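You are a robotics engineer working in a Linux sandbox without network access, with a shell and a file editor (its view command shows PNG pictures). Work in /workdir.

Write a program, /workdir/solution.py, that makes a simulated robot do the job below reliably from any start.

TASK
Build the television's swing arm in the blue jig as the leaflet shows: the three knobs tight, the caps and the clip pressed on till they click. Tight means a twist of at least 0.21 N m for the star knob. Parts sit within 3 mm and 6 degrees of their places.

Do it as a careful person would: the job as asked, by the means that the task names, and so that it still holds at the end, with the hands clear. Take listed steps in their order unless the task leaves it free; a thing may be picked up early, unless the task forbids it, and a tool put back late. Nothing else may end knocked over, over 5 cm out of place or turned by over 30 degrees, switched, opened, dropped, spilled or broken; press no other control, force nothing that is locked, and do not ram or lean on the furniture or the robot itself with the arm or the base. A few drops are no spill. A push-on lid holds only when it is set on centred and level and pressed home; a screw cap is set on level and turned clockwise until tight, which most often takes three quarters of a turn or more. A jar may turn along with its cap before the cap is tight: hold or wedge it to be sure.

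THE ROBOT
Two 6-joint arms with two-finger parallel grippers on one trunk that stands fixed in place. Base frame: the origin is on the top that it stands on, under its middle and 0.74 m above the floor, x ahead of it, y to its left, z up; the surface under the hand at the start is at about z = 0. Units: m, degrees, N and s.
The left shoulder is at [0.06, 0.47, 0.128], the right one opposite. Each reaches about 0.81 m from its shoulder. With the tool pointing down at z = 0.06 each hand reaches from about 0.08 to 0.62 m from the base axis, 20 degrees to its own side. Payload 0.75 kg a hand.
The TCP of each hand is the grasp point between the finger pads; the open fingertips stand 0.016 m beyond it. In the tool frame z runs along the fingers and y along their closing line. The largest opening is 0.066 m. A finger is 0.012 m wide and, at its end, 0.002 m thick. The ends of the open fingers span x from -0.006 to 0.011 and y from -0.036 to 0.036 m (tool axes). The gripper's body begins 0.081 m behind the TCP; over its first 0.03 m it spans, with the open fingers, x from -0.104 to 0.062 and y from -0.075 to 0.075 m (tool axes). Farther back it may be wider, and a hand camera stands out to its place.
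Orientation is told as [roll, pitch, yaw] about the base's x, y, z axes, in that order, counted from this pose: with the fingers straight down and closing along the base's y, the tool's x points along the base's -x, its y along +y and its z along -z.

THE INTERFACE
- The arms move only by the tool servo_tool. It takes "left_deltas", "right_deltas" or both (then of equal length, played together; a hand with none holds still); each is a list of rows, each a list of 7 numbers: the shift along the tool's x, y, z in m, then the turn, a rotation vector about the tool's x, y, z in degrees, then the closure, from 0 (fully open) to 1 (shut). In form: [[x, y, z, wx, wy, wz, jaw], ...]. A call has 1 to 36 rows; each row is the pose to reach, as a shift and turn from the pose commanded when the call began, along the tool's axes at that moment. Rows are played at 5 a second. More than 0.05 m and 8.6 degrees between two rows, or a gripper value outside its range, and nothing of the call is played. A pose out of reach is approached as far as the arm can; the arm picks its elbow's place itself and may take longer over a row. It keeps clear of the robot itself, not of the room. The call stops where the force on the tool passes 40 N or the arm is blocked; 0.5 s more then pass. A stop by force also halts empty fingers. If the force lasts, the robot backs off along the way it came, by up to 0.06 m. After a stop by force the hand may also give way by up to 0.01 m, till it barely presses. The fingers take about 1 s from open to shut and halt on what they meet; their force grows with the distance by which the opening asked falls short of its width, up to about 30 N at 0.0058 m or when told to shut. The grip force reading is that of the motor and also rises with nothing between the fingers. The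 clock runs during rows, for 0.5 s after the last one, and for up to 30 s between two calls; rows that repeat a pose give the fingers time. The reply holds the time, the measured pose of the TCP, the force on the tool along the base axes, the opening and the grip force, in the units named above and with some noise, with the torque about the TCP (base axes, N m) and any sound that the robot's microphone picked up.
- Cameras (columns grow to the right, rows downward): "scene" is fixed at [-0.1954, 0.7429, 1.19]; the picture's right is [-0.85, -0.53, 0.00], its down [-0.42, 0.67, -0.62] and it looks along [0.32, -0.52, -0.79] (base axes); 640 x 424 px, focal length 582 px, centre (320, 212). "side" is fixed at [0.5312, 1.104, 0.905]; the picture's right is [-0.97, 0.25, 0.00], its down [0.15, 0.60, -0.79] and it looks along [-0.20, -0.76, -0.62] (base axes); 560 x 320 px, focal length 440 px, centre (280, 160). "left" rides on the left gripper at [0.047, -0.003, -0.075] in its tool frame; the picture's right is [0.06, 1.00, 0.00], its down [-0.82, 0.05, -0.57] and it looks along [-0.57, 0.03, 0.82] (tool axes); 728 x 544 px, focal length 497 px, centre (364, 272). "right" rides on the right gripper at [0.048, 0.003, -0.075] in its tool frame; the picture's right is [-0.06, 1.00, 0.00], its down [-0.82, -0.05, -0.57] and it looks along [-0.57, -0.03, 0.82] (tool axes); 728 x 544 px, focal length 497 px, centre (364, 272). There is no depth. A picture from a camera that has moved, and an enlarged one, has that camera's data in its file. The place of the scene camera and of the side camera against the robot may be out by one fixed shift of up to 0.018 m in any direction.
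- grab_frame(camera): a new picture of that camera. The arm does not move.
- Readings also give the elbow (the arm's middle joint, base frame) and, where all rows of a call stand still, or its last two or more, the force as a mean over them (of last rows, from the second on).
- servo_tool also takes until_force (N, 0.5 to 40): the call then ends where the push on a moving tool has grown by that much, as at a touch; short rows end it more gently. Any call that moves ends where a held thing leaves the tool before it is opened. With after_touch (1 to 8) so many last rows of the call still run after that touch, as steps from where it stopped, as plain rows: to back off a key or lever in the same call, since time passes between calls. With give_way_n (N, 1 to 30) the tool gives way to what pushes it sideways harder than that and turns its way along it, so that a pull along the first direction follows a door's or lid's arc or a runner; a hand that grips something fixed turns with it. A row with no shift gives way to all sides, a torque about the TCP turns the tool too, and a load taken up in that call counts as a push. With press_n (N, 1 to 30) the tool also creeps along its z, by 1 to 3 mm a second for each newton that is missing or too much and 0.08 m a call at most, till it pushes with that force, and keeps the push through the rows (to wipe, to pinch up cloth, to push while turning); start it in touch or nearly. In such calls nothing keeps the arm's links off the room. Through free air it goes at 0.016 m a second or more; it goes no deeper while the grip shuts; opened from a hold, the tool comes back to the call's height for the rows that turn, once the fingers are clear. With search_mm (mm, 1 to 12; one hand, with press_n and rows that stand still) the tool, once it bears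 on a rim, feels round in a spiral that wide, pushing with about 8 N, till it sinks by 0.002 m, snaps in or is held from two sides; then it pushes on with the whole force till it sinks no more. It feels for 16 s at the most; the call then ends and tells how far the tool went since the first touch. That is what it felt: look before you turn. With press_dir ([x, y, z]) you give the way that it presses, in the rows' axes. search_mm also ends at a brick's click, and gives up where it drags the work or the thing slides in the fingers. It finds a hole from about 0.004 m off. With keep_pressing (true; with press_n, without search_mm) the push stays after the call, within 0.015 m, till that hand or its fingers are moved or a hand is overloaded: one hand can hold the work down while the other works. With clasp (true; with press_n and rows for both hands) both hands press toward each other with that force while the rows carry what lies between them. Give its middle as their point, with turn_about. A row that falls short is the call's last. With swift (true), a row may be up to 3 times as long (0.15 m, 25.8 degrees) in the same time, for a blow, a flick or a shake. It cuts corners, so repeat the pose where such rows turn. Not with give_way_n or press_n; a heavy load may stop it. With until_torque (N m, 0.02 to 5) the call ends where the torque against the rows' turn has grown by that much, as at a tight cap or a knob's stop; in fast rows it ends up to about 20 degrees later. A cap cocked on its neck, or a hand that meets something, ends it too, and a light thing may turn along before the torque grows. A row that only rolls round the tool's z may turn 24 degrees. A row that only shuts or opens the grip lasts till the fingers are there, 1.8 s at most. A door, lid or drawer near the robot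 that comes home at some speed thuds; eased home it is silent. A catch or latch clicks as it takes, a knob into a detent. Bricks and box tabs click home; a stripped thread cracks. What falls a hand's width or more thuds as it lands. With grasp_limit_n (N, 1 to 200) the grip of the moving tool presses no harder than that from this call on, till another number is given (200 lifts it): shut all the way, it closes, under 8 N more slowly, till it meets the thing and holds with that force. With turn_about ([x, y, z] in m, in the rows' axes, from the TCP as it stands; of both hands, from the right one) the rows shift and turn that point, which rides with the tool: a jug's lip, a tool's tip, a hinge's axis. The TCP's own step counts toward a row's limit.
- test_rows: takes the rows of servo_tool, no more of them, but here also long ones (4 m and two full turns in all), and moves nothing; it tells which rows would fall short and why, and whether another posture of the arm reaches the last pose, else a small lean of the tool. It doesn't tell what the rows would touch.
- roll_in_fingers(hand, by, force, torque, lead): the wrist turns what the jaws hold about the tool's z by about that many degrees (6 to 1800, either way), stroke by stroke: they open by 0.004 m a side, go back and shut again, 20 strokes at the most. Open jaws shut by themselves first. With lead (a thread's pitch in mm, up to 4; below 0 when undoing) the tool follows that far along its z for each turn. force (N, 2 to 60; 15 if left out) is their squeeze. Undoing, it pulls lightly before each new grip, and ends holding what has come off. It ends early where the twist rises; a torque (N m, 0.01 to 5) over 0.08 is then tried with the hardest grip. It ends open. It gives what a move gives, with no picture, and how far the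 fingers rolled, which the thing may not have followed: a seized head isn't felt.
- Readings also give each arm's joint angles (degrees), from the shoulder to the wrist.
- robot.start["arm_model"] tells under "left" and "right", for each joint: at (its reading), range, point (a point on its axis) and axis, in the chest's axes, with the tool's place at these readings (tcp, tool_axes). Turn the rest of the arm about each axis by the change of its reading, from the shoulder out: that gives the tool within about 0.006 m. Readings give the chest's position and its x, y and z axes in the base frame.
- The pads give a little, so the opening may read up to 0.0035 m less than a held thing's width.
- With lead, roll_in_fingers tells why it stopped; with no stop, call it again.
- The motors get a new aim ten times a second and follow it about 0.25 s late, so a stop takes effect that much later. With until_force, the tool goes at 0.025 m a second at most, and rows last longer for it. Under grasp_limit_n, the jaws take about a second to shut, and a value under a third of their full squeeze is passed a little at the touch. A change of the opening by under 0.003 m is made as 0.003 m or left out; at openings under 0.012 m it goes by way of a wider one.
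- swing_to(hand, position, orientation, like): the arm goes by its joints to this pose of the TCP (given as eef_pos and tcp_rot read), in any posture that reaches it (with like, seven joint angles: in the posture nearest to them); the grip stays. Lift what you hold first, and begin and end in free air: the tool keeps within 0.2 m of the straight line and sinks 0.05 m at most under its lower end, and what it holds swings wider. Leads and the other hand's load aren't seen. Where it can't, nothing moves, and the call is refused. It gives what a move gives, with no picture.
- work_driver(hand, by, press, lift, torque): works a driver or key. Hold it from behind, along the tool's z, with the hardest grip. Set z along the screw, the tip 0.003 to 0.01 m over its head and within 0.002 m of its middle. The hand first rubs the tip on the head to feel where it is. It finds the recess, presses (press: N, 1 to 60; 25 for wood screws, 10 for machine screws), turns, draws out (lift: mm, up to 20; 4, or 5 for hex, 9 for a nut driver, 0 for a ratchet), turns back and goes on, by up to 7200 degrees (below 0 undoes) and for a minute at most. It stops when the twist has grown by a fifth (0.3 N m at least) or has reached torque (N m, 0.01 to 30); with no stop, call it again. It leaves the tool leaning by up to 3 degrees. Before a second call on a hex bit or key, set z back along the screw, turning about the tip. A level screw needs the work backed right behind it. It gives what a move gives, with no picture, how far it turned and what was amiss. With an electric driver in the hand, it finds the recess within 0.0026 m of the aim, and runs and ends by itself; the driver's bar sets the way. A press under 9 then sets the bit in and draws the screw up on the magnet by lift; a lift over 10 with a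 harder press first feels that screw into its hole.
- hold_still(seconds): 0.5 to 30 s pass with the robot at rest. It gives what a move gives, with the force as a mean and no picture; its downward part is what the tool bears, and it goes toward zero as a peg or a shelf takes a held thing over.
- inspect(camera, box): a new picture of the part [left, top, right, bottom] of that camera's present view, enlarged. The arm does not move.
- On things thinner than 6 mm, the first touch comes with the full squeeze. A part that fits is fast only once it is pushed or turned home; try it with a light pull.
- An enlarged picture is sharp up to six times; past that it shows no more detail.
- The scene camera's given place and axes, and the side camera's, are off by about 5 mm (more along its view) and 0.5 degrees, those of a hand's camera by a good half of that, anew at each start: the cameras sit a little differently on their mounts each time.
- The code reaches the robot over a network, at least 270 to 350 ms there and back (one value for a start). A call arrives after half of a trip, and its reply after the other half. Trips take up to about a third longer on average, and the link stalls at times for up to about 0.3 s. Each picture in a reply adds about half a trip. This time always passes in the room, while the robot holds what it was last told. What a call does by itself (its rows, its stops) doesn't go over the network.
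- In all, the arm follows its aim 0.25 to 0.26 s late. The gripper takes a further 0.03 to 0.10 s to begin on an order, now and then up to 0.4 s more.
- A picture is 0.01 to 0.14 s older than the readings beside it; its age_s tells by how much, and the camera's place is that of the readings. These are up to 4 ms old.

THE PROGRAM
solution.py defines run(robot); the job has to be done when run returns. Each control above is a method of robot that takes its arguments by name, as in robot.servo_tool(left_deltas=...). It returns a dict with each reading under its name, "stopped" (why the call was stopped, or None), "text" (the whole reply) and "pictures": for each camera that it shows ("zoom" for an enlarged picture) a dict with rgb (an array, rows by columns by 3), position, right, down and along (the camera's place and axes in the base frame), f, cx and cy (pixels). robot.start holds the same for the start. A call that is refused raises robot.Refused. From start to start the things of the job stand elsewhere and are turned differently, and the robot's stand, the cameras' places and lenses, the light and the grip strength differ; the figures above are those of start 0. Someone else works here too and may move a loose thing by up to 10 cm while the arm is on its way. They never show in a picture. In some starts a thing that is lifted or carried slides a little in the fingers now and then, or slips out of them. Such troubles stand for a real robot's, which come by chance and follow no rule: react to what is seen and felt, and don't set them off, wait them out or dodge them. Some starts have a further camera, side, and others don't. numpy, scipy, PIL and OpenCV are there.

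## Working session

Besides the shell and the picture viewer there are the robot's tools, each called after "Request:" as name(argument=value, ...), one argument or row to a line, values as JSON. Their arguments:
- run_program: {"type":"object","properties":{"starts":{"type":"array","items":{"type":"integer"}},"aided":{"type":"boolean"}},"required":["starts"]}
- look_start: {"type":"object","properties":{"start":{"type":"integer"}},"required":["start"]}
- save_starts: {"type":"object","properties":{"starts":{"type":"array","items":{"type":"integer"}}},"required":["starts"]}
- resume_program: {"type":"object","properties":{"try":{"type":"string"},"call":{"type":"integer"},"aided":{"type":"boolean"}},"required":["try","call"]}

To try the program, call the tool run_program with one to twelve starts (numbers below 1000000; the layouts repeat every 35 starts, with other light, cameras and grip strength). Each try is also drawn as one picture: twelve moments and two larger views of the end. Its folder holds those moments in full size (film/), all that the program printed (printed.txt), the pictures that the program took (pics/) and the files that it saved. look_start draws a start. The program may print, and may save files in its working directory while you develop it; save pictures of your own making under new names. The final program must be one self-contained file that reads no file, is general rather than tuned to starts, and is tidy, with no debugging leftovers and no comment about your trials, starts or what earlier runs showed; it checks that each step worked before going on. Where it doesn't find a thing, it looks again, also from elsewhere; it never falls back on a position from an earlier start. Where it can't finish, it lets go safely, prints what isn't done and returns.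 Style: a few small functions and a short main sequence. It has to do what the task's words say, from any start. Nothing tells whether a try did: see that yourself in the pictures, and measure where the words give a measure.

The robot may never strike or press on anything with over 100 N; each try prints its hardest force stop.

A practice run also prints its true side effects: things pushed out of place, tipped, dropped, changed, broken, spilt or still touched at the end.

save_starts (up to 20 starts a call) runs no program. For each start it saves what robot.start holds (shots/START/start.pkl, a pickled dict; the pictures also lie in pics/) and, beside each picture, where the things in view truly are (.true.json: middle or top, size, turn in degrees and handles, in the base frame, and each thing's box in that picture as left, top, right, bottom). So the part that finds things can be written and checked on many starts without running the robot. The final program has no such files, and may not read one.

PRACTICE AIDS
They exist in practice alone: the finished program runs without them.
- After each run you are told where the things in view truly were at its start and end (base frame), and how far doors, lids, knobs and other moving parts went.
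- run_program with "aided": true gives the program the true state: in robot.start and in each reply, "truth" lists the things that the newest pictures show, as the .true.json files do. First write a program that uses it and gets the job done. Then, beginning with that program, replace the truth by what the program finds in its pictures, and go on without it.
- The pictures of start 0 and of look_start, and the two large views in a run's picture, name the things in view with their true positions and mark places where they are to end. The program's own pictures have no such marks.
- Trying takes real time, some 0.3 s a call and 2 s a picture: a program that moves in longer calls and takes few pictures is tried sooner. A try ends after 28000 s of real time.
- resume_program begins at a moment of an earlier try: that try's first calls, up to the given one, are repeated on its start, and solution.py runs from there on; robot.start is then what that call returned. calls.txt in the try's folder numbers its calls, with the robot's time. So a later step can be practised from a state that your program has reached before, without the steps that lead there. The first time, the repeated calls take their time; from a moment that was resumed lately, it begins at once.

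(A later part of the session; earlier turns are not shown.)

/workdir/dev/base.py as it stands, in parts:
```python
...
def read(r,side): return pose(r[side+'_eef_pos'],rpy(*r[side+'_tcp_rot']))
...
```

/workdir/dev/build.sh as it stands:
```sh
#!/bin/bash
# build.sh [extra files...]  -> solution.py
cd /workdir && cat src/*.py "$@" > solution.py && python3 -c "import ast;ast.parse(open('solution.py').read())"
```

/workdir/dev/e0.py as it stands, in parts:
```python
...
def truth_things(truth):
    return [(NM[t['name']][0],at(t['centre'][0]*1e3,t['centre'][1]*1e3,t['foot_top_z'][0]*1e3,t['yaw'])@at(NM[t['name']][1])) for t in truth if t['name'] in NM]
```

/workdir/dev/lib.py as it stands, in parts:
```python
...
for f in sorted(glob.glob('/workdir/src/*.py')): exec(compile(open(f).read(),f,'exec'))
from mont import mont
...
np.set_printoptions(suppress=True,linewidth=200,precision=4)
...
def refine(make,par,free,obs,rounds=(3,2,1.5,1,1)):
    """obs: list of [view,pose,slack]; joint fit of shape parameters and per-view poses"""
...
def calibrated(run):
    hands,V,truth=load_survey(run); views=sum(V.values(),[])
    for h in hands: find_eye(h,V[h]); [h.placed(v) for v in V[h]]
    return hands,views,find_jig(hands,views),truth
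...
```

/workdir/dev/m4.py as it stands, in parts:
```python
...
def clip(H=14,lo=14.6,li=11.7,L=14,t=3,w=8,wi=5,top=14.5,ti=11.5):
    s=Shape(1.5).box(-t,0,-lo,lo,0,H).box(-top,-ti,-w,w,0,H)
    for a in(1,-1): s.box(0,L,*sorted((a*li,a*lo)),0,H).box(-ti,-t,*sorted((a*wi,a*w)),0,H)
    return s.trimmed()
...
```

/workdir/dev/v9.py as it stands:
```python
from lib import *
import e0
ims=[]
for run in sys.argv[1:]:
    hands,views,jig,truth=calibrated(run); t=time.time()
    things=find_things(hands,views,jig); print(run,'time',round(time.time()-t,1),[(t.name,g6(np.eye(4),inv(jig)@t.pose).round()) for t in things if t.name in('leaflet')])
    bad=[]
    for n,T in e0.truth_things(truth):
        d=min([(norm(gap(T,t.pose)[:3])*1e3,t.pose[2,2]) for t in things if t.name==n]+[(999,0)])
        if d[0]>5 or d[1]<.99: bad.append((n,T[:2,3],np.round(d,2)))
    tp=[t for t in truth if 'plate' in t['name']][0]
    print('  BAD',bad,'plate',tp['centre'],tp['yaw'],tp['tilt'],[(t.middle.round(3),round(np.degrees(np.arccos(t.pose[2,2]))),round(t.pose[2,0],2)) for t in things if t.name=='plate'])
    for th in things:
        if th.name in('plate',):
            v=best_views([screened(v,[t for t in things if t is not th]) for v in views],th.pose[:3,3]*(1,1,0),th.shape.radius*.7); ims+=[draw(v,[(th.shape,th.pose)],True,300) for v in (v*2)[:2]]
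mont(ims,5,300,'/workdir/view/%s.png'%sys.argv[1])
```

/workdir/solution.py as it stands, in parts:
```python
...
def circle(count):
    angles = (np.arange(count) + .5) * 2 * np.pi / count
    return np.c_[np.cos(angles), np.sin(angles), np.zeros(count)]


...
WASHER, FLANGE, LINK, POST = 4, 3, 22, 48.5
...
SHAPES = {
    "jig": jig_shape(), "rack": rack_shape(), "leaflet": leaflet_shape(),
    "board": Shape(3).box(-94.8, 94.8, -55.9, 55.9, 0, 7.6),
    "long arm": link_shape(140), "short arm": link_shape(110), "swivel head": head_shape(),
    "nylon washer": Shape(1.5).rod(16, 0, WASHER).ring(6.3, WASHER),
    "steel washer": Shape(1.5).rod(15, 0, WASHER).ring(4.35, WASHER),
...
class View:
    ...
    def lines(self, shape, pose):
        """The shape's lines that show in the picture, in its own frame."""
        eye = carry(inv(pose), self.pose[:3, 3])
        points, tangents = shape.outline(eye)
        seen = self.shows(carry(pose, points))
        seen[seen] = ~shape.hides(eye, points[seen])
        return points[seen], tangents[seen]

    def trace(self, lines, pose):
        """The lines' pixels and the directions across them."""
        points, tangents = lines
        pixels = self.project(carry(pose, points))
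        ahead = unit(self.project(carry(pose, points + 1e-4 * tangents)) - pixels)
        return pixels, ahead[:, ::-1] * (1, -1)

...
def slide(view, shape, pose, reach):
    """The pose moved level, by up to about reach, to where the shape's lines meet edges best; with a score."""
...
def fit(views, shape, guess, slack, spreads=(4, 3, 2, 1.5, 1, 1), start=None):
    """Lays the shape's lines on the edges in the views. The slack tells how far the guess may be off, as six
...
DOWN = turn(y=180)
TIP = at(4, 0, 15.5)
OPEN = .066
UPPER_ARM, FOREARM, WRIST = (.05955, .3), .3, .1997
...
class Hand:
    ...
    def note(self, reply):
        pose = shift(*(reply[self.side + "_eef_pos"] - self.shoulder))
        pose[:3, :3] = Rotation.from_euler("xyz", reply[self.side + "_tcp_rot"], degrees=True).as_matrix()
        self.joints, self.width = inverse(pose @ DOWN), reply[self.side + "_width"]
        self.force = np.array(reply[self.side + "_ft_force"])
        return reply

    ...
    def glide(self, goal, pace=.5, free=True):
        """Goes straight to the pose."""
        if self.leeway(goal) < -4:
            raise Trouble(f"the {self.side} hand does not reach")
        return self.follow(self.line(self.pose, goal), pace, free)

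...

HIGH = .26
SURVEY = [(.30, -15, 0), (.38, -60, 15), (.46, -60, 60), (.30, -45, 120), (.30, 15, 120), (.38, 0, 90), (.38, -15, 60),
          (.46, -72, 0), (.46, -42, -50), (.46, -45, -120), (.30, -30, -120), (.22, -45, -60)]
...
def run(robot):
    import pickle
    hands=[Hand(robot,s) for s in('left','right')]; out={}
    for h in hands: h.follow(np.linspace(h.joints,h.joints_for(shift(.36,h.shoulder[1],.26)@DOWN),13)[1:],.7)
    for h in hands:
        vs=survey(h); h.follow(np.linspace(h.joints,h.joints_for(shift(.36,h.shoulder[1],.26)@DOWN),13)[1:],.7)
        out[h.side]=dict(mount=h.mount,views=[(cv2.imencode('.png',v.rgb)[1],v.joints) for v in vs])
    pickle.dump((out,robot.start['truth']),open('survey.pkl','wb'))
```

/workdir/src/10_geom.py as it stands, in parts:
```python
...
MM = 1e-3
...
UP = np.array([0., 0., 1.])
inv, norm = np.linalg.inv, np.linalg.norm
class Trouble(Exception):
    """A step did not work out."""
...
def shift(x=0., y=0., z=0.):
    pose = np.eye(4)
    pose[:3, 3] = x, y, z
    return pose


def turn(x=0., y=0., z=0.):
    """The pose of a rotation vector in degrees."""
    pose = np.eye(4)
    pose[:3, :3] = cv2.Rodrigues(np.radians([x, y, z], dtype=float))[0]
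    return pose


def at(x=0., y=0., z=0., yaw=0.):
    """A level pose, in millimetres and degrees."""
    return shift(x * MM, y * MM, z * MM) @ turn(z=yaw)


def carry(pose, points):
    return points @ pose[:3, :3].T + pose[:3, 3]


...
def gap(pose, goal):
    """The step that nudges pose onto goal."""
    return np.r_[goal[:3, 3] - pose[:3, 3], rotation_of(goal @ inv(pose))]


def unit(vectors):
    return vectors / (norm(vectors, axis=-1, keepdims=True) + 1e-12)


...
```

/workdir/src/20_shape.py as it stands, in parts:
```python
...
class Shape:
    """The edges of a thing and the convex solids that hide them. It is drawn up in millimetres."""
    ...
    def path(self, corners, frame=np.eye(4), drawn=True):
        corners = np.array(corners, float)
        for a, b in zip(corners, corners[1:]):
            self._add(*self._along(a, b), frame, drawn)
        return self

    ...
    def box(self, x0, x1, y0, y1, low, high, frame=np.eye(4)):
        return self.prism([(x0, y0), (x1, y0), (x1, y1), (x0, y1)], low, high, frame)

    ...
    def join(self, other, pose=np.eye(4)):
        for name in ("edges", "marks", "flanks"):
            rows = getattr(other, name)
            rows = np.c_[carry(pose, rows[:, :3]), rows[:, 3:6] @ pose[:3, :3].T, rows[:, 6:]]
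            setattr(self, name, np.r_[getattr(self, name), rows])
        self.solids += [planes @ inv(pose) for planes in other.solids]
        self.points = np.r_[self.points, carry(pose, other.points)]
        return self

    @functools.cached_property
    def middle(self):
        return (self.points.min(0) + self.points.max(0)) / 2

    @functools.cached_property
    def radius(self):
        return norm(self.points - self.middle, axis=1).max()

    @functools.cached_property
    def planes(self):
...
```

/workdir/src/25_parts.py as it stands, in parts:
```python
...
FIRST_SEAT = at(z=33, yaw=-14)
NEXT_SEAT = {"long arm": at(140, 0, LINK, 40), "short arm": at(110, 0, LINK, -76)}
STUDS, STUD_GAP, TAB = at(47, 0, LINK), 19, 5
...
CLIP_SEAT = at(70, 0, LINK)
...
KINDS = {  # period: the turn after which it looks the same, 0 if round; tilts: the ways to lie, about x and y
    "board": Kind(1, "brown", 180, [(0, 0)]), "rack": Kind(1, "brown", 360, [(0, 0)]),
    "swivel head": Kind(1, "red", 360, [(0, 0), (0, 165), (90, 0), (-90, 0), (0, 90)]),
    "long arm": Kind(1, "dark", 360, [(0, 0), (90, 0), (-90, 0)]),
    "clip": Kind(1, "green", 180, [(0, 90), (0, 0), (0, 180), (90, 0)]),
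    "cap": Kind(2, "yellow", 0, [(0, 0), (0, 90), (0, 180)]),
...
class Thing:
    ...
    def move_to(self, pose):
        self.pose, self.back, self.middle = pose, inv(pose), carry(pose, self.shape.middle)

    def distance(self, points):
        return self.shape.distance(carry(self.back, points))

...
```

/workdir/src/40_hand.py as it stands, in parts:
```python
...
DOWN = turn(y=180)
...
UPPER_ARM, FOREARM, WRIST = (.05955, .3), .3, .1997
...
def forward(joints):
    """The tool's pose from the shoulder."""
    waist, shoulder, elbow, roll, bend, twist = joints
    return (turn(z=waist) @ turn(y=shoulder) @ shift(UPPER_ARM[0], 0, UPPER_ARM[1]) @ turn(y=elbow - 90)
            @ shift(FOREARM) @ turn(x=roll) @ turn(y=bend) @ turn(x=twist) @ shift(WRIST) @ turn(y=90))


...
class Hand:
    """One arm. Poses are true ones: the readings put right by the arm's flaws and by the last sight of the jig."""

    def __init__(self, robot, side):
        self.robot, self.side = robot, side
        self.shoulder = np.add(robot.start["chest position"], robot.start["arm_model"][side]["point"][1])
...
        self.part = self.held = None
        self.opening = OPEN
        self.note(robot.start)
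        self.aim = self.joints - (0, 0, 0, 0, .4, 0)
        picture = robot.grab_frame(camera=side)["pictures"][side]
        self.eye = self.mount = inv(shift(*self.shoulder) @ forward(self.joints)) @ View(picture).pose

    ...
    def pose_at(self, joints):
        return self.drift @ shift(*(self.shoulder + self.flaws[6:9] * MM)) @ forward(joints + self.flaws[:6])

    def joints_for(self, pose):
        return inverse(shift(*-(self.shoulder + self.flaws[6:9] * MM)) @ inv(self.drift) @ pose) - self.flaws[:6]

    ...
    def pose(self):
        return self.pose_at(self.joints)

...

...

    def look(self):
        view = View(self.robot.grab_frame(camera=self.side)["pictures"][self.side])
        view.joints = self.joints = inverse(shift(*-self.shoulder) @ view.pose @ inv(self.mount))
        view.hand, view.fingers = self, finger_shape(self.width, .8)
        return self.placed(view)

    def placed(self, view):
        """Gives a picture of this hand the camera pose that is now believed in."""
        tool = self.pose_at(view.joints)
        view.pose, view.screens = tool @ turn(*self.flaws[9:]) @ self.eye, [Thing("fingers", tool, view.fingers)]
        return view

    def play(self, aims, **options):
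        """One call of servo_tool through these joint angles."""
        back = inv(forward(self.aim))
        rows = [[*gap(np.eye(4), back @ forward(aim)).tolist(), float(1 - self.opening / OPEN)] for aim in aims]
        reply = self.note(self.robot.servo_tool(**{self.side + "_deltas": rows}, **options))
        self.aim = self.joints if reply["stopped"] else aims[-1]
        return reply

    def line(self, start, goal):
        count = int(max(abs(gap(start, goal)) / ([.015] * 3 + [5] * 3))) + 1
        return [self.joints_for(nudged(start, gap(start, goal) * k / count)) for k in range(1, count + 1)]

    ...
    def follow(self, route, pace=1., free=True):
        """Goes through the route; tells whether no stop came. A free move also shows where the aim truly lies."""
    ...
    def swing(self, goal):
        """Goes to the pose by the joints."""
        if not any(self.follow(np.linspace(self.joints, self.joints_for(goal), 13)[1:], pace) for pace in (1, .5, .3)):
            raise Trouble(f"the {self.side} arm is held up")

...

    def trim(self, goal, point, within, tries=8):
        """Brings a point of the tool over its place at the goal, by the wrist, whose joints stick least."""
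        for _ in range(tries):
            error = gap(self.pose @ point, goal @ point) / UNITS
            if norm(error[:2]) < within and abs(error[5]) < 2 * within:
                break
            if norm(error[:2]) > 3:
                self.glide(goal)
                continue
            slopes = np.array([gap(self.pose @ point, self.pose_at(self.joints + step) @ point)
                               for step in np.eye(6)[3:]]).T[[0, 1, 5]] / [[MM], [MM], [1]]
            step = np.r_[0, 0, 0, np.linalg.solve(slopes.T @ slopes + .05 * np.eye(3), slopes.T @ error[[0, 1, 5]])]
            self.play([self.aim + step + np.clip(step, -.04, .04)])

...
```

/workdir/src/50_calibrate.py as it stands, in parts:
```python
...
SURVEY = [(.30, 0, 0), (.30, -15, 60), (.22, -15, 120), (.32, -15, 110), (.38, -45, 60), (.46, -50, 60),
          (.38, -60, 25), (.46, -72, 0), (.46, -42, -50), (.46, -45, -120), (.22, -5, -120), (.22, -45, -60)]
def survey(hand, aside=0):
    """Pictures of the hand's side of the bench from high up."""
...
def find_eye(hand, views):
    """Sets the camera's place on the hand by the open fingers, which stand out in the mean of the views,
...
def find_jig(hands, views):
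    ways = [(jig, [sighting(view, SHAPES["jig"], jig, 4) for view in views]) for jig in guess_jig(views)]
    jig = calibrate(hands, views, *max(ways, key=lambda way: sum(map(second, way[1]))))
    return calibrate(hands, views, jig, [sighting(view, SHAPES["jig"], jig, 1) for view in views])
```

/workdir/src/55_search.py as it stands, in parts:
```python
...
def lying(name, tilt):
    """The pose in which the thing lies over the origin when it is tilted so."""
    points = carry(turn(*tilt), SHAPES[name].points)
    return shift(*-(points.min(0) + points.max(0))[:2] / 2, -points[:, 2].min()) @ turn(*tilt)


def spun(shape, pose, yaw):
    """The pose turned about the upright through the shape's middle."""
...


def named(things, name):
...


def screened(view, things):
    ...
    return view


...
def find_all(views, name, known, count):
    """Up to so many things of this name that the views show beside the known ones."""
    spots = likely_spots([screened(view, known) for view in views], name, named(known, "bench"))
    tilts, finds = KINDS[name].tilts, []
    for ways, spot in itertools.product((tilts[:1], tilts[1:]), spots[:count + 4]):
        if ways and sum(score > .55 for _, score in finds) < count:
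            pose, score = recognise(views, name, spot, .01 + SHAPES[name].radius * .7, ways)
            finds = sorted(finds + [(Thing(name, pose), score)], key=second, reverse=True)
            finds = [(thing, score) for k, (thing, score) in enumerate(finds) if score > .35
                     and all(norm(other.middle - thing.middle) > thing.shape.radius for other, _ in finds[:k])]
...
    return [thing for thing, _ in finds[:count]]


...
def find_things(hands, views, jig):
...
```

View /workdir/view/a.png

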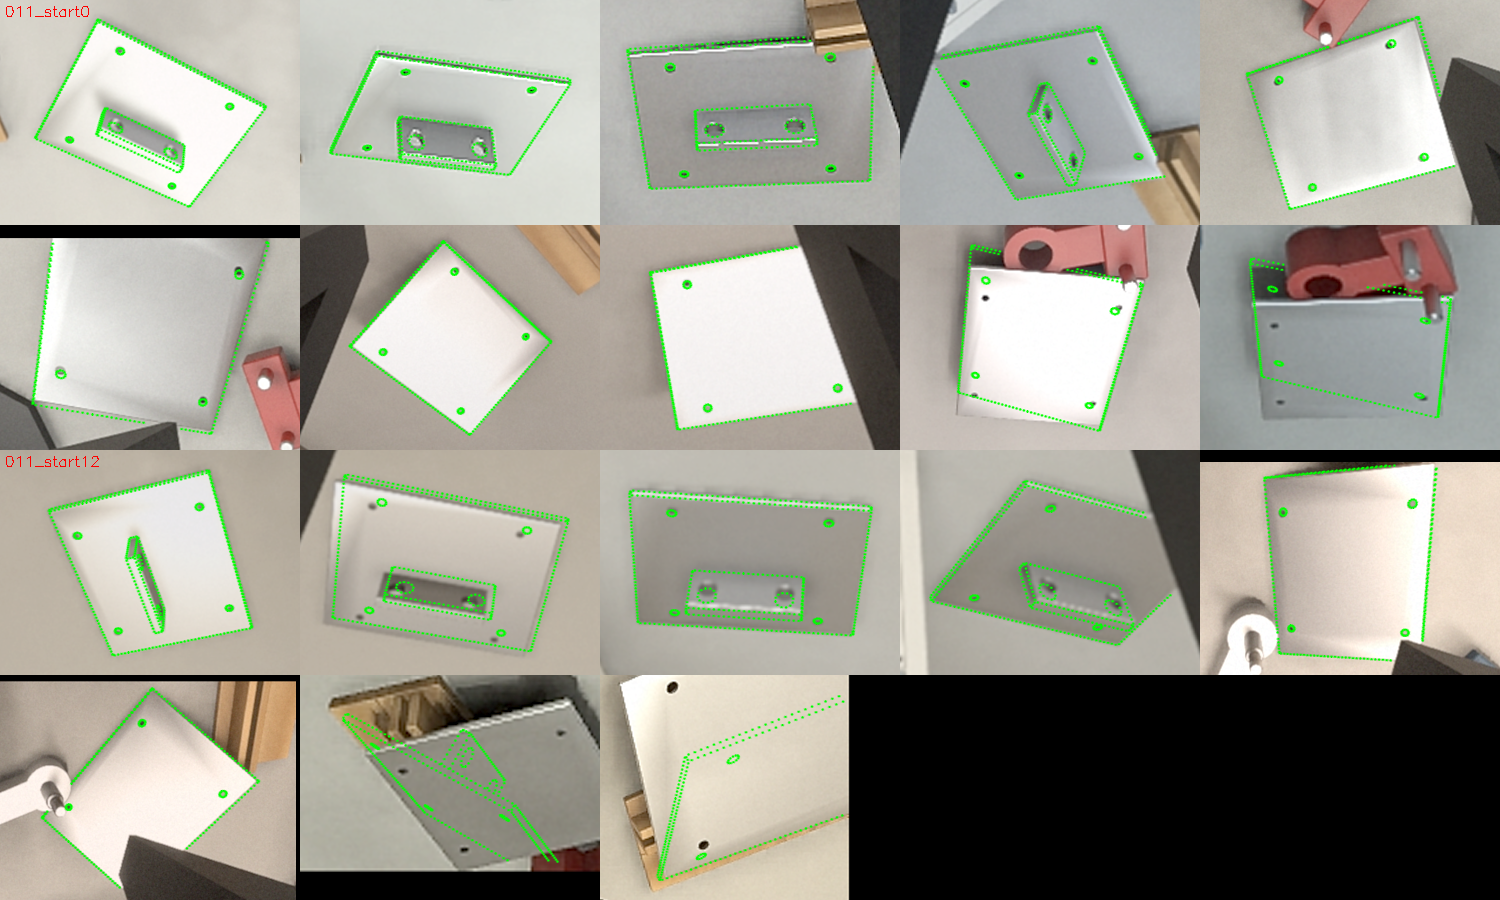

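```bash
cd /workdir
python3 - <<'E'
import re
s=open('src/55_search.py').read()
s=s.replace("VERBOSE=0\n","")
s=re.sub(r" +print\(name,spot.*\n","",s); s=re.sub(r" +print\('(leaflet|washers)'.*\n","",s)
s=s.replace("print(name,[round(float(s),2) for _,s in finds],end=' ')","LOG(name,[(t.middle.round(3),round(float(s),2)) for t,s in finds])  #D")
open('src/55_search.py','w').write(s)
s=open('src/40_hand.py').read().replace("TIP = at(4, 0, 15.5)","TIP, PAD = at(4, 0, 15.5), at(2.5, 0, 10.5)"); open('src/40_hand.py','w').write(s)
s=open('dev/lib.py').read().replace("from mont import mont","from mont import mont\nLOG=SHOW=lambda *a,**k:None"); open('dev/lib.py','w').write(s)
E
cat > src/60_cell.py <<'E'
# ---------------------------------------------------------------- moving among the things

@functools.lru_cache(16)
def gripper_points(opening):
    """Points on the hand, in the tool's frame, and the room that each of them needs."""
    fingers = [(x, side * (opening / 2 / MM + y), 15.5 - up) for side in (1, -1) for up in (0, 6, 14, 24, 36, 50, 66, 82)
               for x in np.linspace(-2 - .37 * up, 9 + (.2 if up < 40 else .3) * up, 3) for y in (0, 1.6 + .45 * up)]
    body = [np.mgrid[-36:30:4j, -75:75:7j, -120:-81:3j], np.mgrid[35:62:2j, -24:24:3j, -110:-72:3j],
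            np.mgrid[-108:-50:4j, -35:35:4j, -135:-92:3j], np.mgrid[-40:40:3j, -40:40:3j, -220:-150:3j]]
    points = np.concatenate([fingers] + [box.reshape(3, -1).T for box in body]) * MM
    return points, np.clip((TIP[2, 3] - points[:, 2]) * .06, 0, .015)


class Cell:
    """The two hands and all that is known of the things about them."""

    def __init__(self, robot):
        self.hands = [Hand(robot, side) for side in ("left", "right")]
        self.things = []
        for hand in self.hands:
            hand.swing(hand.home)
        views = []
        for hand in self.hands:
            views += survey(hand)
            find_eye(hand, views[-len(SURVEY):])
            hand.swing(hand.home)
        self.things = find_things(self.hands, views, find_jig(self.hands, [view.hand.placed(view) for view in views]))
        self.built = [named(self.things, "jig")]
        SURVEYED(self, views)  #D

    def others(self, *things):
        return [thing for thing in self.things if thing not in things]

    def room(self, points, needs, *ignored):
        """How far the points stay from the things, beyond what they need."""
        middle = points.mean(0)
        near = [thing for thing in self.others(*ignored)
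                if norm(thing.middle - middle) < thing.shape.radius + norm(points - middle, axis=1).max() + .03]
        return min([(thing.distance(points) - needs).min() for thing in near] + [.03])

    def route(self, hand, goal, height):
        """The joint angles of a way up to the height, across and down to the goal, with the room that it leaves."""
        ends = [hand.raised(pose, height) for pose in (hand.pose, goal)]
        across = np.linspace(*map(hand.joints_for, ends), 25)
        points, needs = gripper_points(round(hand.width, 3))
        if hand.part:
            load = carry(hand.held, hand.part.shape.edges[::8, :3])
            points, needs = np.r_[points, load], np.r_[needs, 0 * load[:, 0]]
        rooms = [self.room(carry(hand.pose_at(joints), points), needs, hand.part) for joints in across]
        return [*hand.line(hand.pose, ends[0]), *across[1:], *hand.line(ends[1], goal)], min(rooms)

    def travel(self, hand, goal):
        """Takes the hand to the pose over whatever lies between, with the other hand out of the way."""
        for other in self.hands:
            if other is not hand and norm(gap(other.pose, other.home)[:3]) > .05 and goal is not hand.home:
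                self.travel(other, other.home)
        for height in np.arange(.06, HIGH + .001, .025):
            route, room = self.route(hand, goal, height)
            if room > .018:
                break
        if not hand.follow(route, .8):
            raise Trouble(f"the {hand.side} arm is held up")

    def look(self, hand, *wanted):
        """A picture in which all but the wanted things count as screens."""
        view = hand.look()
        if hand.part:
            hand.part.move_to(hand.pose @ hand.held)
        return screened(view, self.others(*wanted))


# ---------------------------------------------------------------- choosing grips

GRIPS = {  # where the pads go (mm), their turns about z, the width there, and the most lean when it is built in
    "nylon washer": ((0, 0, 3), (0,), 32, 31), "steel washer": ((0, 0, 3.5), (0,), 30, 31),
    "bush": ((0, 0, 13), (0,), 17.5, 31), "knob": ((0, 0, 8), (0,), 30, 1),
    "long arm": ((78, 0, 13), (0, 180), 23.5, 31), "short arm": ((62, 0, 13), (0, 180), 23.5, 31),
    "swivel head": ((24, 0, 15), (0, 180), 23.5, 31), "plate": ((0, 0, 3), (0, 180), 56, 46),
    "cap": ((0, 0, 8), (0,), 14.5, 31), "clip": ((0, 0, 9), (0, 180), 17.5, 21),
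}
LEANS = sorted({*range(-180, 180, 10), 45, -45})
HOVER = .04
Hold = collections.namedtuple("Hold", "worth pose")
Step = collections.namedtuple("Step", "worth thing hand grip start end final")


@functools.lru_cache(None)
def grips(name):
    """The poses of the tool in the part's frame."""
    spot, yaws, *_ = GRIPS[name]
    pad = at(z=PAD[2, 3] / MM) if name == "knob" else PAD
    return np.array([at(*spot, yaw) @ turn(y=lean) @ DOWN @ inv(pad) for yaw in yaws for lean in LEANS])


def opening_for(name):
    return min(OPEN, (GRIPS[name][2] + 16) * MM)


def lean_of(tools):
    return np.degrees(np.arccos(np.clip(-tools[..., 2, 2], -1, 1)))


def holds(cell, thing, pose, period, most_lean, rise):
    """The best Hold for each hand and grip that can take the thing at this pose and raise it."""
    found, (points, needs) = {}, gripper_points(opening_for(thing.name))
    for yaw in range(0, 360, period or 20):
        turned = pose @ turn(z=yaw)
        tools = turned @ grips(thing.name)
        for k, hand in itertools.product(np.flatnonzero((lean_of(tools) < most_lean) & (abs(tools[:, 2, 1]) < .4)), cell.hands):
            joints, tool = hand.joints_for(tools[k]), tools[k]
            leeway = min(hand.leeway(tool), hand.leeway(shift(z=rise) @ tool))
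            cloud = carry(tool, points)
            if leeway < 0 or (cloud[:, 2] - needs).min() < -.004:
                continue
            room = cell.room(np.r_[cloud, cloud + UP * rise / 2], np.r_[needs, needs], thing)
            worth = (min(leeway / 12, 1) + min(room / .004, 1) - 2 - (lean_of(tool) / 40) ** 2 - 3 * abs(tool[2, 1])
                     - .2 * (joints[5] / 150) ** 2)
            if room > -.001 and worth > found.get((hand, k), (-np.inf,))[0]:
                found[hand, k] = Hold(worth, turned)
    return found


def rest_poses(cell, thing):
    """Poses in which the thing could be laid down for a new grip: between the arms, and where it is."""
    spots = sorted(np.mgrid[.12:.5:.03, -.15:.16:.03, 0:1].reshape(3, -1).T,
                   key=lambda spot: max(norm(spot - hand.shoulder) for hand in cell.hands))
    poses, used = [], []
    for spot in [thing.middle * (1, 1, 0), *spots]:
        if len(used) < 4 and all(norm(spot - other) > .05 for other in used) and cell.room(spot[None], .012, thing) > .025:
            ways = [shift(*spot) @ turn(z=yaw) @ lying(thing.name, tilt) for tilt in KINDS[thing.name].tilts[:2]
                    for yaw in range(0, 360 if sum(tilt) % 180 else KINDS[thing.name].period or 1, 30)]
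            ways = [pose for pose in ways if cell.room(carry(pose, thing.shape.edges[::4, :3]), 0, thing) > .012]
            poses, used = poses + ways, used + [spot] * bool(ways)
    return poses


def next_step(cell, things, goal, rise):
    """The first step of the best way to get one of the things to the goal, if need be by laying it down between."""
    name, period = things[0].name, KINDS[things[0].name].period
    starts = [(thing, holds(cell, thing, thing.pose, period, 56, HOVER)) for thing in things]
    ahead = final = holds(cell, things[0], goal, period * (name != "knob"), GRIPS[name][3], rise)

    def best(starts):
        steps = [Step(hold.worth + ahead[way].worth, thing, way[0], grips(name)[way[1]], hold.pose, ahead[way].pose,
                      ahead[way] is final.get(way)) for thing, start in starts for way, hold in start.items() if way in ahead]
        return max(steps, key=lambda step: step.worth, default=None)

    step = best(starts)
    if step is None or step.worth < -1.3:
        start = max(starts, key=lambda start: max([hold.worth for hold in start[1].values()], default=-np.inf))
        rests = [holds(cell, start[0], pose, period, 56, HOVER) for pose in rest_poses(cell, start[0])]
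        ahead = dict(final)
        for rest in rests * 3:
            onward = max([hold.worth + ahead[way].worth for way, hold in rest.items() if way in ahead], default=-99) - 1
            ahead.update({way: Hold(hold.worth + onward, hold.pose) for way, hold in rest.items()
                          if hold.worth + onward > ahead.get(way, (-50,))[0]})
        step = max(filter(None, [step, best([start])]), key=lambda step: step.worth, default=None)
    if step is None:
        raise Trouble(f"no hand can bring the {name} to its place")
    LOG('step', name, step.hand.side, round(step.worth, 2), 'final' * step.final, step.start[:3, 3], lean_of(step.start @ step.grip), step.end[:3, 3], lean_of(step.end @ step.grip), step.hand.joints_for(step.end @ step.grip))  #D
    return step


E
python3 - <<'E'
s=open('/workdir/src/40_hand.py').read()
s=s.replace('''        self.part = self.held = None
''','''        self.home = shift(.3, self.shoulder[1] * .95, HIGH) @ DOWN
        self.part = self.held = None
''').replace("OPEN = .066","OPEN, HIGH = .066, .26")
s=s.replace('''    def look(self):''','''    def raised(self, pose, height):
        """The pose lifted to the height, and drawn in as far as the arm's reach asks."""
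        inward = unit((self.shoulder - pose[:3, 3]) * (1, 1, 0))
        poses = [shift(*(UP * max(height - pose[2, 3], 0) + inward * pull)) @ pose for pull in np.arange(0, .2, .005)]
        return next((lifted for lifted in poses if self.leeway(lifted) >= min(0, self.leeway(pose))), pose)

    def look(self):''')
open('/workdir/src/40_hand.py','w').write(s)
s=open('/workdir/src/50_calibrate.py').read().replace("HIGH = .26\n",""); open('/workdir/src/50_calibrate.py','w').write(s)
E
cat >> dev/lib.py <<'E'
def offline_cell(run):
    f=f'/tmp/cell_{run}.pkl'
    if not os.path.exists(f):
        hands,views,jig,truth=calibrated(run); pickle.dump(([h.__dict__ for h in hands],[(t.name,t.pose) for t in find_things(hands,views,jig)]),open(f,'wb'))
    hs,ts=pickle.load(open(f,'rb')); c=Cell.__new__(Cell); c.hands=[Hand.__new__(Hand) for _ in hs]
    for h,d in zip(c.hands,hs): h.__dict__=d; h.home=shift(.3, h.shoulder[1] * .95, HIGH) @ DOWN
    c.things=[Thing(*t) for t in ts]; c.built=c.things[:1]; return c
E
cat > dev/p1.py <<'E'
import lib
from lib import *
def say(*a): print(*[np.round(x,2) if isinstance(x,(float,np.ndarray)) else x for x in a[1:-1]],end=' | ')
lib.LOG=say
for run in sys.argv[1:]:
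    c=offline_cell(run); seat=c.built[0].pose@FIRST_SEAT; jobs=[]; print('\n',run)
    for link in('long arm','short arm','swivel head'):
        jobs+=[('nylon washer',seat,.06),('bush',seat@at(z=4),.055),(link,seat@at(z=7),.05),('steel washer',seat@at(z=29),.03),('knob',seat@at(z=33),.03)]
        L=seat@at(z=7); seat=L@NEXT_SEAT.get(link,np.eye(4))
        if link=='long arm': clip=L@CLIP_SEAT
    jobs+=[('plate',L@STUDS,.03),('cap',L@STUDS@at(0,19,5),.025),('cap',L@STUDS@at(0,-19,5),.025),('clip',clip,.03)]
    for name,goal,rise in jobs:
        t=time.time()
        try:
          for k in range(4):
            s=next_step(c,[x for x in c.others(*c.built) if x.name==name],goal,rise); s.thing.move_to(s.end)
            if s.final: c.built.append(s.thing); break
        except (Trouble,IndexError) as e: print('FAIL',name,e,end='')
        print(round(time.time()-t,1))
E
cd dev; python3 p1.py 011_start12
```

```text
 |  |  |  |  |  |  |  |  |  | 
 011_start12
nylon washer right -0.03 final [ 0.24 -0.57  0.02] 0.39 [ 0.29 -0.04  0.03] 0.0 | 1.4
bush right -0.01 final [ 0.43 -0.5   0.  ] 0.23 [ 0.29 -0.04  0.04] 0.0 | 1.6
long arm right -0.03 final [ 0.11 -0.15 -0.  ] 0.5 [ 0.29 -0.04  0.04] 0.0 | 0.1
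steel washer right -0.0 final [ 0.31 -0.44  0.02] 0.22 [ 0.29 -0.04  0.06] 0.0 | 1.6
knob right -0.03 final [ 0.41 -0.71  0.  ] 0.79 [ 0.29 -0.04  0.07] 0.0 | 0.4
nylon washer right -0.04 final [ 0.25 -0.44  0.02] 0.35 [ 0.25 -0.18  0.06] 0.0 | 0.9
bush right -0.02 final [ 0.48 -0.44  0.  ] 0.37 [ 0.25 -0.18  0.07] 0.0 | 1.0
short arm left -1.09  [ 0.37  0.08 -0.  ] 0.34 [ 0.15 -0.01  0.  ] 0.0 | short arm right -0.05 final [ 0.15 -0.01  0.  ] 0.0 [ 0.25 -0.18  0.07] 0.0 | 1.7
steel washer right -0.02 final [ 0.31 -0.51  0.02] 0.35 [ 0.25 -0.18  0.09] 0.0 | 1.1
knob right -0.03 final [ 0.4  -0.23  0.  ] 0.59 [ 0.25 -0.18  0.1 ] 0.0 | 0.3
nylon washer right -1.53 final [ 0.25 -0.5   0.02] 10.44 [ 0.3  -0.28  0.09] 10.0 | 2.5
bush right -0.03 final [ 0.45 -0.33  0.  ] 0.18 [ 0.3  -0.28  0.1 ] 0.0 | 0.7
swivel head left -2.05  [ 0.08  0.29 -0.  ] 8.86 [ 0.13 -0.04  0.  ] 10.0 | swivel head right -0.77 final [ 0.13 -0.04  0.  ] 0.0 [ 0.3  -0.28  0.1 ] 0.0 | 4.5
steel washer right -0.01 final [ 0.3  -0.57  0.02] 0.28 [ 0.3  -0.28  0.12] 0.0 | 0.6
knob right -0.03 final [ 0.44 -0.58  0.  ] 0.7 [ 0.3  -0.28  0.12] 0.0 | 0.2
plate left -3.86  [0.15 0.14 0.01] 0.92 [0.15 0.15 0.02] 0.0 | plate right -2.78 final [0.15 0.15 0.02] 50.0 [ 0.27 -0.31  0.12] 40.0 | 7.1
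cap right -0.61 final [ 0.39 -0.37  0.  ] 9.76 [ 0.28 -0.32  0.12] 10.0 | 1.4
cap right -0.62 final [ 0.38 -0.28  0.  ] 9.73 [ 0.25 -0.29  0.12] 10.0 | 0.9
clip left -3.77  [0.31 0.17 0.01] 45.55 [0.12 0.06 0.01] 45.0 | clip right -0.01 final [0.12 0.06 0.01] 0.0 [ 0.27 -0.11  0.06] 0.0 | 9.3
```

```bash
cd /workdir && python3 - <<'E'
s=open('src/40_hand.py').read()
s=s.replace("self.flaws, self.drift, self.cast = np.zeros(12), np.eye(4), np.ones(3)","self.flaws, self.cast = np.zeros(12), np.ones(3)").replace("self.drift @ ","").replace(" @ inv(self.drift)","").replace(" and by the last sight of the jig","")
a=s.index('    def trim('); 
s=s[:a]+'''    def press(self, force, search=None, seconds=2.):
        """Pushes straight down, feeling round for a hole if asked to. Gives the reply's words."""
        options = {"search_mm": search} if search else {}
        direction = -forward(self.aim)[2, :3]
        reply = self.play([self.aim] * int(5 * seconds), press_n=force, press_dir=direction.tolist(), **options)
        return reply["text"]

    def set_jaws(self, opening, **options):
        self.opening = min(max(opening, 0.), OPEN)
        self.play([self.aim], **options)
        return self.width


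'''
open('src/40_hand.py','w').write(s)
s=open('src/60_cell.py').read()
s=s.replace("def opening_for(name):\n    return min(OPEN, (GRIPS[name][2] + 16) * MM)","def opening_for(name, spare):\n    return min(OPEN, GRIPS[name][2] * MM + spare)")
s=s.replace("most_lean, rise):","most_lean=56, rise=HOVER, spare=TO_TAKE):").replace("opening_for(thing.name)","opening_for(thing.name, spare)").replace(", 56, HOVER)",")").replace("GRIPS[name][3], rise)","GRIPS[name][3], rise, TO_LEAVE)")
s=s.replace("HOVER = .04","HOVER, TO_TAKE, TO_LEAVE = .04, .016, .008")
open('src/60_cell.py','w').write(s)
E
grep -n "press_n\|until_force" -A3 runs/009_start7/printed.txt | cut -c1-420 | head -30
```

```text
(no output)
```

```bash
cd /workdir && cat > src/70_handle.py <<'E'
# ---------------------------------------------------------------- taking and leaving

def take(cell, step):
    """Looks at the thing from close by, grips it and lifts it."""
    hand, thing, pose = step.hand, step.thing, step.start
    hand.opening = OPEN
    cell.travel(hand, shift(z=HOVER) @ pose @ step.grip)
    view = cell.look(hand, thing)
    pose, _ = max((slide(view, thing.shape, spun(thing.shape, pose, yaw), .012) for yaw in (0, -3, 3)), key=second)
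    pose, score = fit([view], thing.shape, pose, (4, 4, 3, .5, .5, 5), 8)
    SHOW('take', view, [(thing.shape, pose)], score, g6(step.start, pose))  #D
    if score < .4:
        raise Trouble(f"the {thing.name} is not where it was")
    thing.move_to(pose)
    tool = pose @ step.grip
    tool = shift(z=max(0, MM - carry(tool, gripper_points(0)[0])[:, 2].min())) @ tool
    hand.opening = opening_for(thing.name, TO_TAKE)
    hand.follow(hand.line(hand.pose, shift(z=.8 * HOVER) @ tool) + hand.line(shift(z=.8 * HOVER) @ tool, tool), .25)
    LOG('at grip', g6(tool, hand.pose))  #D
    hand.set_jaws(0)
    LOG('width', hand.width, g6(tool, hand.pose))  #D
    hand.part, hand.held = thing, inv(hand.pose) @ pose
    hand.held = shift(y=-carry(hand.held, np.array(GRIPS[thing.name][0]) * MM)[1]) @ hand.held
    hand.glide(shift(z=HOVER) @ tool)


def sight_held(hand, view):
    """Measures how the part sits in the fingers."""
    pose, score = fit([view], hand.part.shape, hand.pose @ hand.held, (2, .4, 2, 1, 5, 2), 10, hand.pose @ PAD)
    SHOW('held', view, [(hand.part.shape, pose)], score, g6(hand.held, inv(hand.pose) @ pose))  #D
    if score < .4:
        raise Trouble(f"the {hand.part.name} is not in the fingers as it should be")
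    hand.held = inv(hand.pose) @ pose
    hand.part.move_to(pose)


def sight_work(cell, view, spot):
    """The small move that lays the built work, about the spot, on its picture."""
    work = Shape()
    for thing in cell.built:
        work.join(thing.shape, thing.pose)
    work.crop(spot, .07)
    move, score = fit([screened(view, cell.others(*cell.built))], work, np.eye(4), (3, 3, 2, .3, .3, .5), 8, shift(*spot))
    SHOW('work', view, [(work, move)], score, g6(shift(*spot), move @ shift(*spot)))  #D
    return move


def bring(cell, step, rise):
    """Carries the part to just over its post. Gives the tool's pose for the part's seat."""
    hand = step.hand
    tool = step.end @ step.grip
    cell.travel(hand, shift(z=rise + .015) @ tool @ shift(-.022))
    view = cell.look(hand, step.thing)
    sight_held(hand, view)
    seat = sight_work(cell, view, step.end[:3, 3]) @ step.end
    tool = seat @ inv(hand.held)
    hand.follow(hand.line(hand.pose, shift(z=rise + .012) @ tool) + hand.line(shift(z=rise + .012) @ tool, shift(z=rise + .003) @ tool), .2)
    LOG('over', g6(seat, hand.pose @ hand.held))  #D
    return seat


def leave(cell, hand, rise):
    """Opens the fingers a little and rises."""
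    thing, hand.part = hand.part, None
    thing.move_to(hand.pose @ hand.held)
    hand.set_jaws(hand.width + TO_LEAVE + .002)
    hand.glide(shift(z=rise) @ hand.pose)


def lay_down(cell, step):
    hand = step.hand
    cell.travel(hand, shift(z=HOVER) @ step.end @ step.grip)
    sight_held(hand, cell.look(hand, step.thing))
    tool = step.end @ inv(hand.held)
    hand.glide(shift(z=-.002) @ tool, .2, False)
    LOG('laid', g6(step.end, hand.pose @ hand.held))  #D
    leave(cell, hand, HOVER)
    step.thing.move_to(step.end)


E
python3 - <<'E'
s=open('/workdir/src/20_shape.py').read()
s=s.replace('''    @functools.cached_property
    def middle''','''    def crop(self, spot, radius):
        """Keeps the lines near the spot."""
        for name in ("edges", "marks", "flanks"):
            rows = getattr(self, name)
            setattr(self, name, rows[norm(rows[:, :3] - spot, axis=1) < radius])

    @functools.cached_property
    def middle''')
open('/workdir/src/20_shape.py','w').write(s)
E
cat > dev/debug.py <<'E'
import os, pickle, time, traceback
cv2.setNumThreads(1)
np.set_printoptions(suppress=True,linewidth=250,precision=3)
ST=dict(calls=0,clock=0,last=None,n=0)
def g6(a,b): return (gap(a,b)*[1e3,1e3,1e3,1,1,1]).round(1)
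def LOG(*a):
    with open('log.txt','a') as f: print(f"[{ST['calls']} {ST['clock']:.0f}s]",*[round(float(x),4) if isinstance(x,(float,np.floating)) else x for x in a],file=f)
def draw(view,items,crop=True,size=None,pad=15):
    pts=[view.trace(view.lines(s,T),T)[0] for s,T in items]; allp=np.concatenate(pts+[np.zeros((0,2))]); H,W=view.rgb.shape[:2]
    x0,y0,w,h=0,0,W,H
    if crop and len(allp):
        c=(allp.min(0)+allp.max(0))/2; e=(allp.max(0)-allp.min(0))+2*pad; w=max(e[0],e[1]*4/3); h=w*3/4; x0,y0=c[0]-w/2,c[1]-h/2
    k=(size or 728)/w
    im=cv2.warpAffine(np.ascontiguousarray(view.rgb[...,::-1]),np.array([[k,0,-x0*k],[0,k,-y0*k]]),(int(w*k+.5),int(h*k+.5)),flags=cv2.INTER_CUBIC)
    im=(255*(im/255.)**.8).astype(np.uint8)
    for p,col in zip(pts,[(0,255,0),(255,0,255),(255,255,0),(0,255,255)]*9):
        for u,v in p: cv2.circle(im,(int((u-x0)*k*16),int((v-y0)*k*16)),10,col,-1,cv2.LINE_AA,4)
    return im
def SHOW(tag,view,items,*a):
    os.makedirs('dbg',exist_ok=True); ST['n']+=1; name=f"{ST['calls']:03d}{'abcdefghij'[ST['n']%10]}_{tag}"
    cv2.imwrite(f"dbg/{name}.jpg",draw(view,items,True,600,30),[1,92]); LOG(name[3:],*a)
    pickle.dump(dict(png=cv2.imencode('.png',view.rgb)[1],pose=view.pose,f=view.f,centre=view.centre,cast=view.hand.cast,width=view.hand.width,tool=view.hand.pose,
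        screens=[(t.name,t.pose) for t in view.screens],items=[(next((k for k,v in SHAPES.items() if v is s),None),T) for s,T in items],built=[(t.name,t.pose) for t in ST['cell'].built] if 'cell' in ST else []),open(f"dbg/{name}.pkl",'wb'))
class Spy:
    def __init__(s,r): s.r=r; s.start=r.start; s.Refused=r.Refused
    def __getattr__(s,name):
        def call(**k):
            ST['calls']+=1; ST['n']=-1; r=getattr(s.r,name)(**k); ST['clock']=r.get('clock',ST['clock']); ST['last']=r
            if r.get('truth'): ST['truth']=r['truth']
            with open('replies.txt','a') as f: print(ST['calls'],name,{a:(len(b) if 'deltas' in a else b) for a,b in k.items()},r['text'].replace('\n',' | '),file=f)
            if r.get('stopped'): LOG('STOPPED',r['stopped'])
            return r
        return call
def SURVEYED(cell,views):
    out={h.side:dict(mount=h.mount,views=[(cv2.imencode('.png',v.rgb)[1],v.joints) for v in views if v.hand is h]) for h in cell.hands}
    pickle.dump((out,cell.hands[0].robot.start.get('truth')),open('survey.pkl','wb')); LOG([h.flaws.round(1) for h in cell.hands],g6(np.eye(4),cell.built[0].pose)); SAVE(cell)
def SAVE(cell):
    ST['cell']=cell; os.makedirs('state',exist_ok=True); ix=lambda t:cell.things.index(t) if t else None
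    pickle.dump(dict(hands=[{**h.__dict__,'robot':None,'part':ix(h.part)} for h in cell.hands],things=[(t.name,t.pose) for t in cell.things],built=[ix(t) for t in cell.built]),open(f"state/{ST['calls']}.pkl",'wb')); LOG('SAVED',len(cell.built)-1,'built')
def RESTORE(robot):
    robot=Spy(robot)
    if robot.start.get('clock',1)==0: return Cell(robot)
    run,call=open('/workdir/dev/resume.txt').read().split(); d=pickle.load(open(f'/workdir/runs/{run}/state/{call}.pkl','rb')); ST['calls']=int(call)
    c=Cell.__new__(Cell); c.things=[Thing(*t) for t in d['things']]; c.built=[c.things[i] for i in d['built']]; c.hands=[]
    for h in d['hands']:
        c.hands.append(Hand.__new__(Hand)); c.hands[-1].__dict__={**h,'robot':robot,'part':None if h['part'] is None else c.things[h['part']]}
    ST['cell']=c; return c
def TRUE(name,near):
    ts=[t for t in ST.get('truth',[]) if name in t['name']]
    if ts: t=min(ts,key=lambda t:norm(t['centre']-near)); LOG('TRUE',t['name'],t['centre'],t['yaw'],t['tilt'],t['foot_top_z'])
E
cat > dev/t1.py <<'E'
def run(robot):
    try:
        cell=RESTORE(robot); seat=cell.built[0].pose@FIRST_SEAT
        jobs=[('nylon washer',0,27.5),('bush',4,27.5),('long arm',7,27),('steel washer',29,48.5),('knob',33,48.5)]
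        for name,z,edge in jobs[len(cell.built)-1:]:
            goal=seat@at(z=z); rise=(POST-z)*MM
            while True:
                step=next_step(cell,[t for t in cell.others(*cell.built) if t.name==name],goal,rise+.015); hand=step.hand
                take(cell,step)
                if step.final: break
                lay_down(cell,step)
            S=bring(cell,step,rise); tool=S@inv(hand.held); SAVE(cell)
            def state(tag):
                v=cell.look(hand,step.thing); P,sc=fit([v],step.thing.shape,hand.pose@hand.held,(2,.4,2,1,5,2),10,hand.pose@PAD)
                SHOW(tag,v,[(step.thing.shape,P)],sc,g6(S,hand.pose@hand.held),g6(S,P),hand.force); TRUE(name,P[:3,3])
            state('over')
            hand.glide(shift(z=(edge-z-6)*MM)@tool,.12,False); state('edge')
            if name=='knob':
                for k in range(3):
                    r=hand.note(hand.robot.roll_in_fingers(hand=hand.side,by=720,force=20,torque=.3,lead=1.25)); LOG(r['text'][:600]); state('rolled')
                return
            if gap(S,hand.pose@hand.held)[2]>(edge-z-3)*MM: LOG(hand.press(5,3)[:500]); state('search')
            hand.glide(shift(z=-MM)@tool,.12,False); state('down')
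            leave(cell,hand,rise+.015); step.thing.move_to(step.end); cell.built.append(step.thing); v=cell.look(hand); TRUE(name,S[:3,3]); sight_work(cell,v,S[:3,3]); SAVE(cell)
    except Exception: LOG(traceback.format_exc())
E
cat > dev/build.sh <<'E'
#!/bin/bash
# build.sh [extra files...]  -> solution.py (debug) ; build.sh final -> stripped
cd /workdir
if [ "$1" = final ]; then cat src/*.py | grep -v '#D$' > solution.py; else cat src/*.py dev/debug.py "$@" > solution.py; fi
python3 -c "import runpy;runpy.run_path('solution.py')"
E
dev/build.sh dev/t1.py
```

```text
(no output)
```

Request:
run_program(
  starts=[12,8],
  aided=true,
)

```text
start 12: the program ran to its end; ended at 420 s after 146 calls; force stops 0; side effects: none; picture: runs/012_start12/film.png
truly, at the start (base frame, m): nylon washer middle [0.251, -0.441, 0.02], turned 86.0 degrees; flanged bush middle [0.448, -0.335, 0.012], turned -34.0 degrees; long arm middle [0.109, -0.217, 0.035], turned -93.0 degrees; steel washer middle [0.315, -0.446, 0.02], turned 86.0 degrees; nylon washer middle [0.246, -0.505, 0.02], turned 86.0 degrees; flanged bush middle [0.479, -0.441, 0.012], turned 45.0 degrees; short arm middle [0.429, 0.073, 0.035], turned -2.0 degrees; steel washer middle [0.31, -0.51, 0.02], turned 86.0 degrees; nylon washer middle [0.241, -0.568, 0.02], turned 86.0 degrees; flanged bush middle [0.426, -0.503, 0.012], turned 10.0 degrees; swivel head middle [0.104, 0.29, 0.02], turned 4.0 degrees; steel washer middle [0.305, -0.573, 0.02], turned 86.0 degrees; television plate middle [0.157, 0.147, 0.013], turned 4.0 degrees; star knob middle [0.402, -0.235, 0.009], turned 12.0 degrees; star knob middle [0.439, -0.578, 0.009], turned 22.0 degrees; star knob middle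 [0.405, -0.708, 0.009], turned -12.0 degrees
truly, at the end (base frame, m): nylon washer middle [0.25, -0.437, 0.02], turned 85.0 degrees; flanged bush middle [0.448, -0.335, 0.012], turned -34.0 degrees; long arm middle [0.271, -0.113, 0.076], turned -103.0 degrees; steel washer middle [0.314, -0.443, 0.02], turned 85.0 degrees; nylon washer middle [0.244, -0.501, 0.02], turned 85.0 degrees; flanged bush middle [0.288, -0.045, 0.049], turned 135.0 degrees; short arm middle [0.429, 0.073, 0.035], turned -2.0 degrees; steel washer middle [0.308, -0.507, 0.02], turned 85.0 degrees; nylon washer middle [0.288, -0.044, 0.036], turned -150.0 degrees; flanged bush middle [0.426, -0.503, 0.012], turned 10.0 degrees; swivel head middle [0.104, 0.29, 0.02], turned 4.0 degrees; steel washer middle [0.288, -0.044, 0.065], turned -178.0 degrees; television plate middle [0.157, 0.147, 0.013], turned 4.0 degrees; star knob middle [0.288, -0.045, 0.082], turned -106.0 degrees; star knob middle [0.439, -0.578, 0.009], turned 22.0 degrees; star knob middle [0.405, -0.708, 0.009], turned -12.0 degrees

start 8: the program ran to its end; ended at 402 s after 179 calls; force stops 0; side effects: none; picture: runs/012_start8/film.png
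truly, at the start (base frame, m): nylon washer middle [0.268, -0.211, 0.02], turned 95.0 degrees; flanged bush middle [0.092, -0.349, 0.012], turned -174.0 degrees; long arm middle [0.31, 0.459, 0.035], turned -178.0 degrees; steel washer middle [0.332, -0.205, 0.02], turned 95.0 degrees; nylon washer middle [0.274, -0.275, 0.02], turned 95.0 degrees; flanged bush middle [0.372, -0.429, 0.012], turned -110.0 degrees; short arm middle [0.199, 0.343, 0.035], turned -4.0 degrees; steel washer middle [0.338, -0.269, 0.02], turned 95.0 degrees; nylon washer middle [0.28, -0.338, 0.02], turned 95.0 degrees; flanged bush middle [0.442, -0.136, 0.012], turned 96.0 degrees; swivel head middle [0.334, 0.556, 0.02], turned 85.0 degrees; steel washer middle [0.344, -0.332, 0.02], turned 95.0 degrees; television plate middle [0.586, 0.481, 0.015], turned -178.0 degrees; star knob middle [0.642, -0.297, 0.009], turned 23.0 degrees; star knob middle [0.468, -0.224, 0.009], turned -116.0 degrees; star knob middle [0.514, -0.111, 0.009], turned 147.0 degrees
truly, at the end (base frame, m): flanged bush middle [0.092, -0.349, 0.012], turned -174.0 degrees; long arm middle [0.322, 0.138, 0.076], turned -104.0 degrees; steel washer middle [0.329, -0.207, 0.02], turned 96.0 degrees; flanged bush middle [0.372, -0.429, 0.012], turned -110.0 degrees; short arm middle [0.199, 0.343, 0.035], turned -4.0 degrees; steel washer middle [0.337, 0.205, 0.065], turned 147.0 degrees; nylon washer middle [0.278, -0.34, 0.02], turned 96.0 degrees; flanged bush middle [0.338, 0.206, 0.049], turned 178.0 degrees; swivel head middle [0.334, 0.556, 0.02], turned 85.0 degrees; steel washer middle [0.341, -0.334, 0.02], turned 96.0 degrees; television plate middle [0.586, 0.481, 0.015], turned -178.0 degrees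; star knob middle [0.642, -0.297, 0.009], turned 23.0 degrees; star knob middle [0.188, 0.096, 0.009], turned -56.0 degrees; star knob middle [0.514, -0.111, 0.009], turned 147.0 degrees; lock cap middle [0.476, 0.265, 0.008], turned -24.0 degrees; lock cap middle [0.386, 0.311, 0.008], turned 7.0 degrees
```

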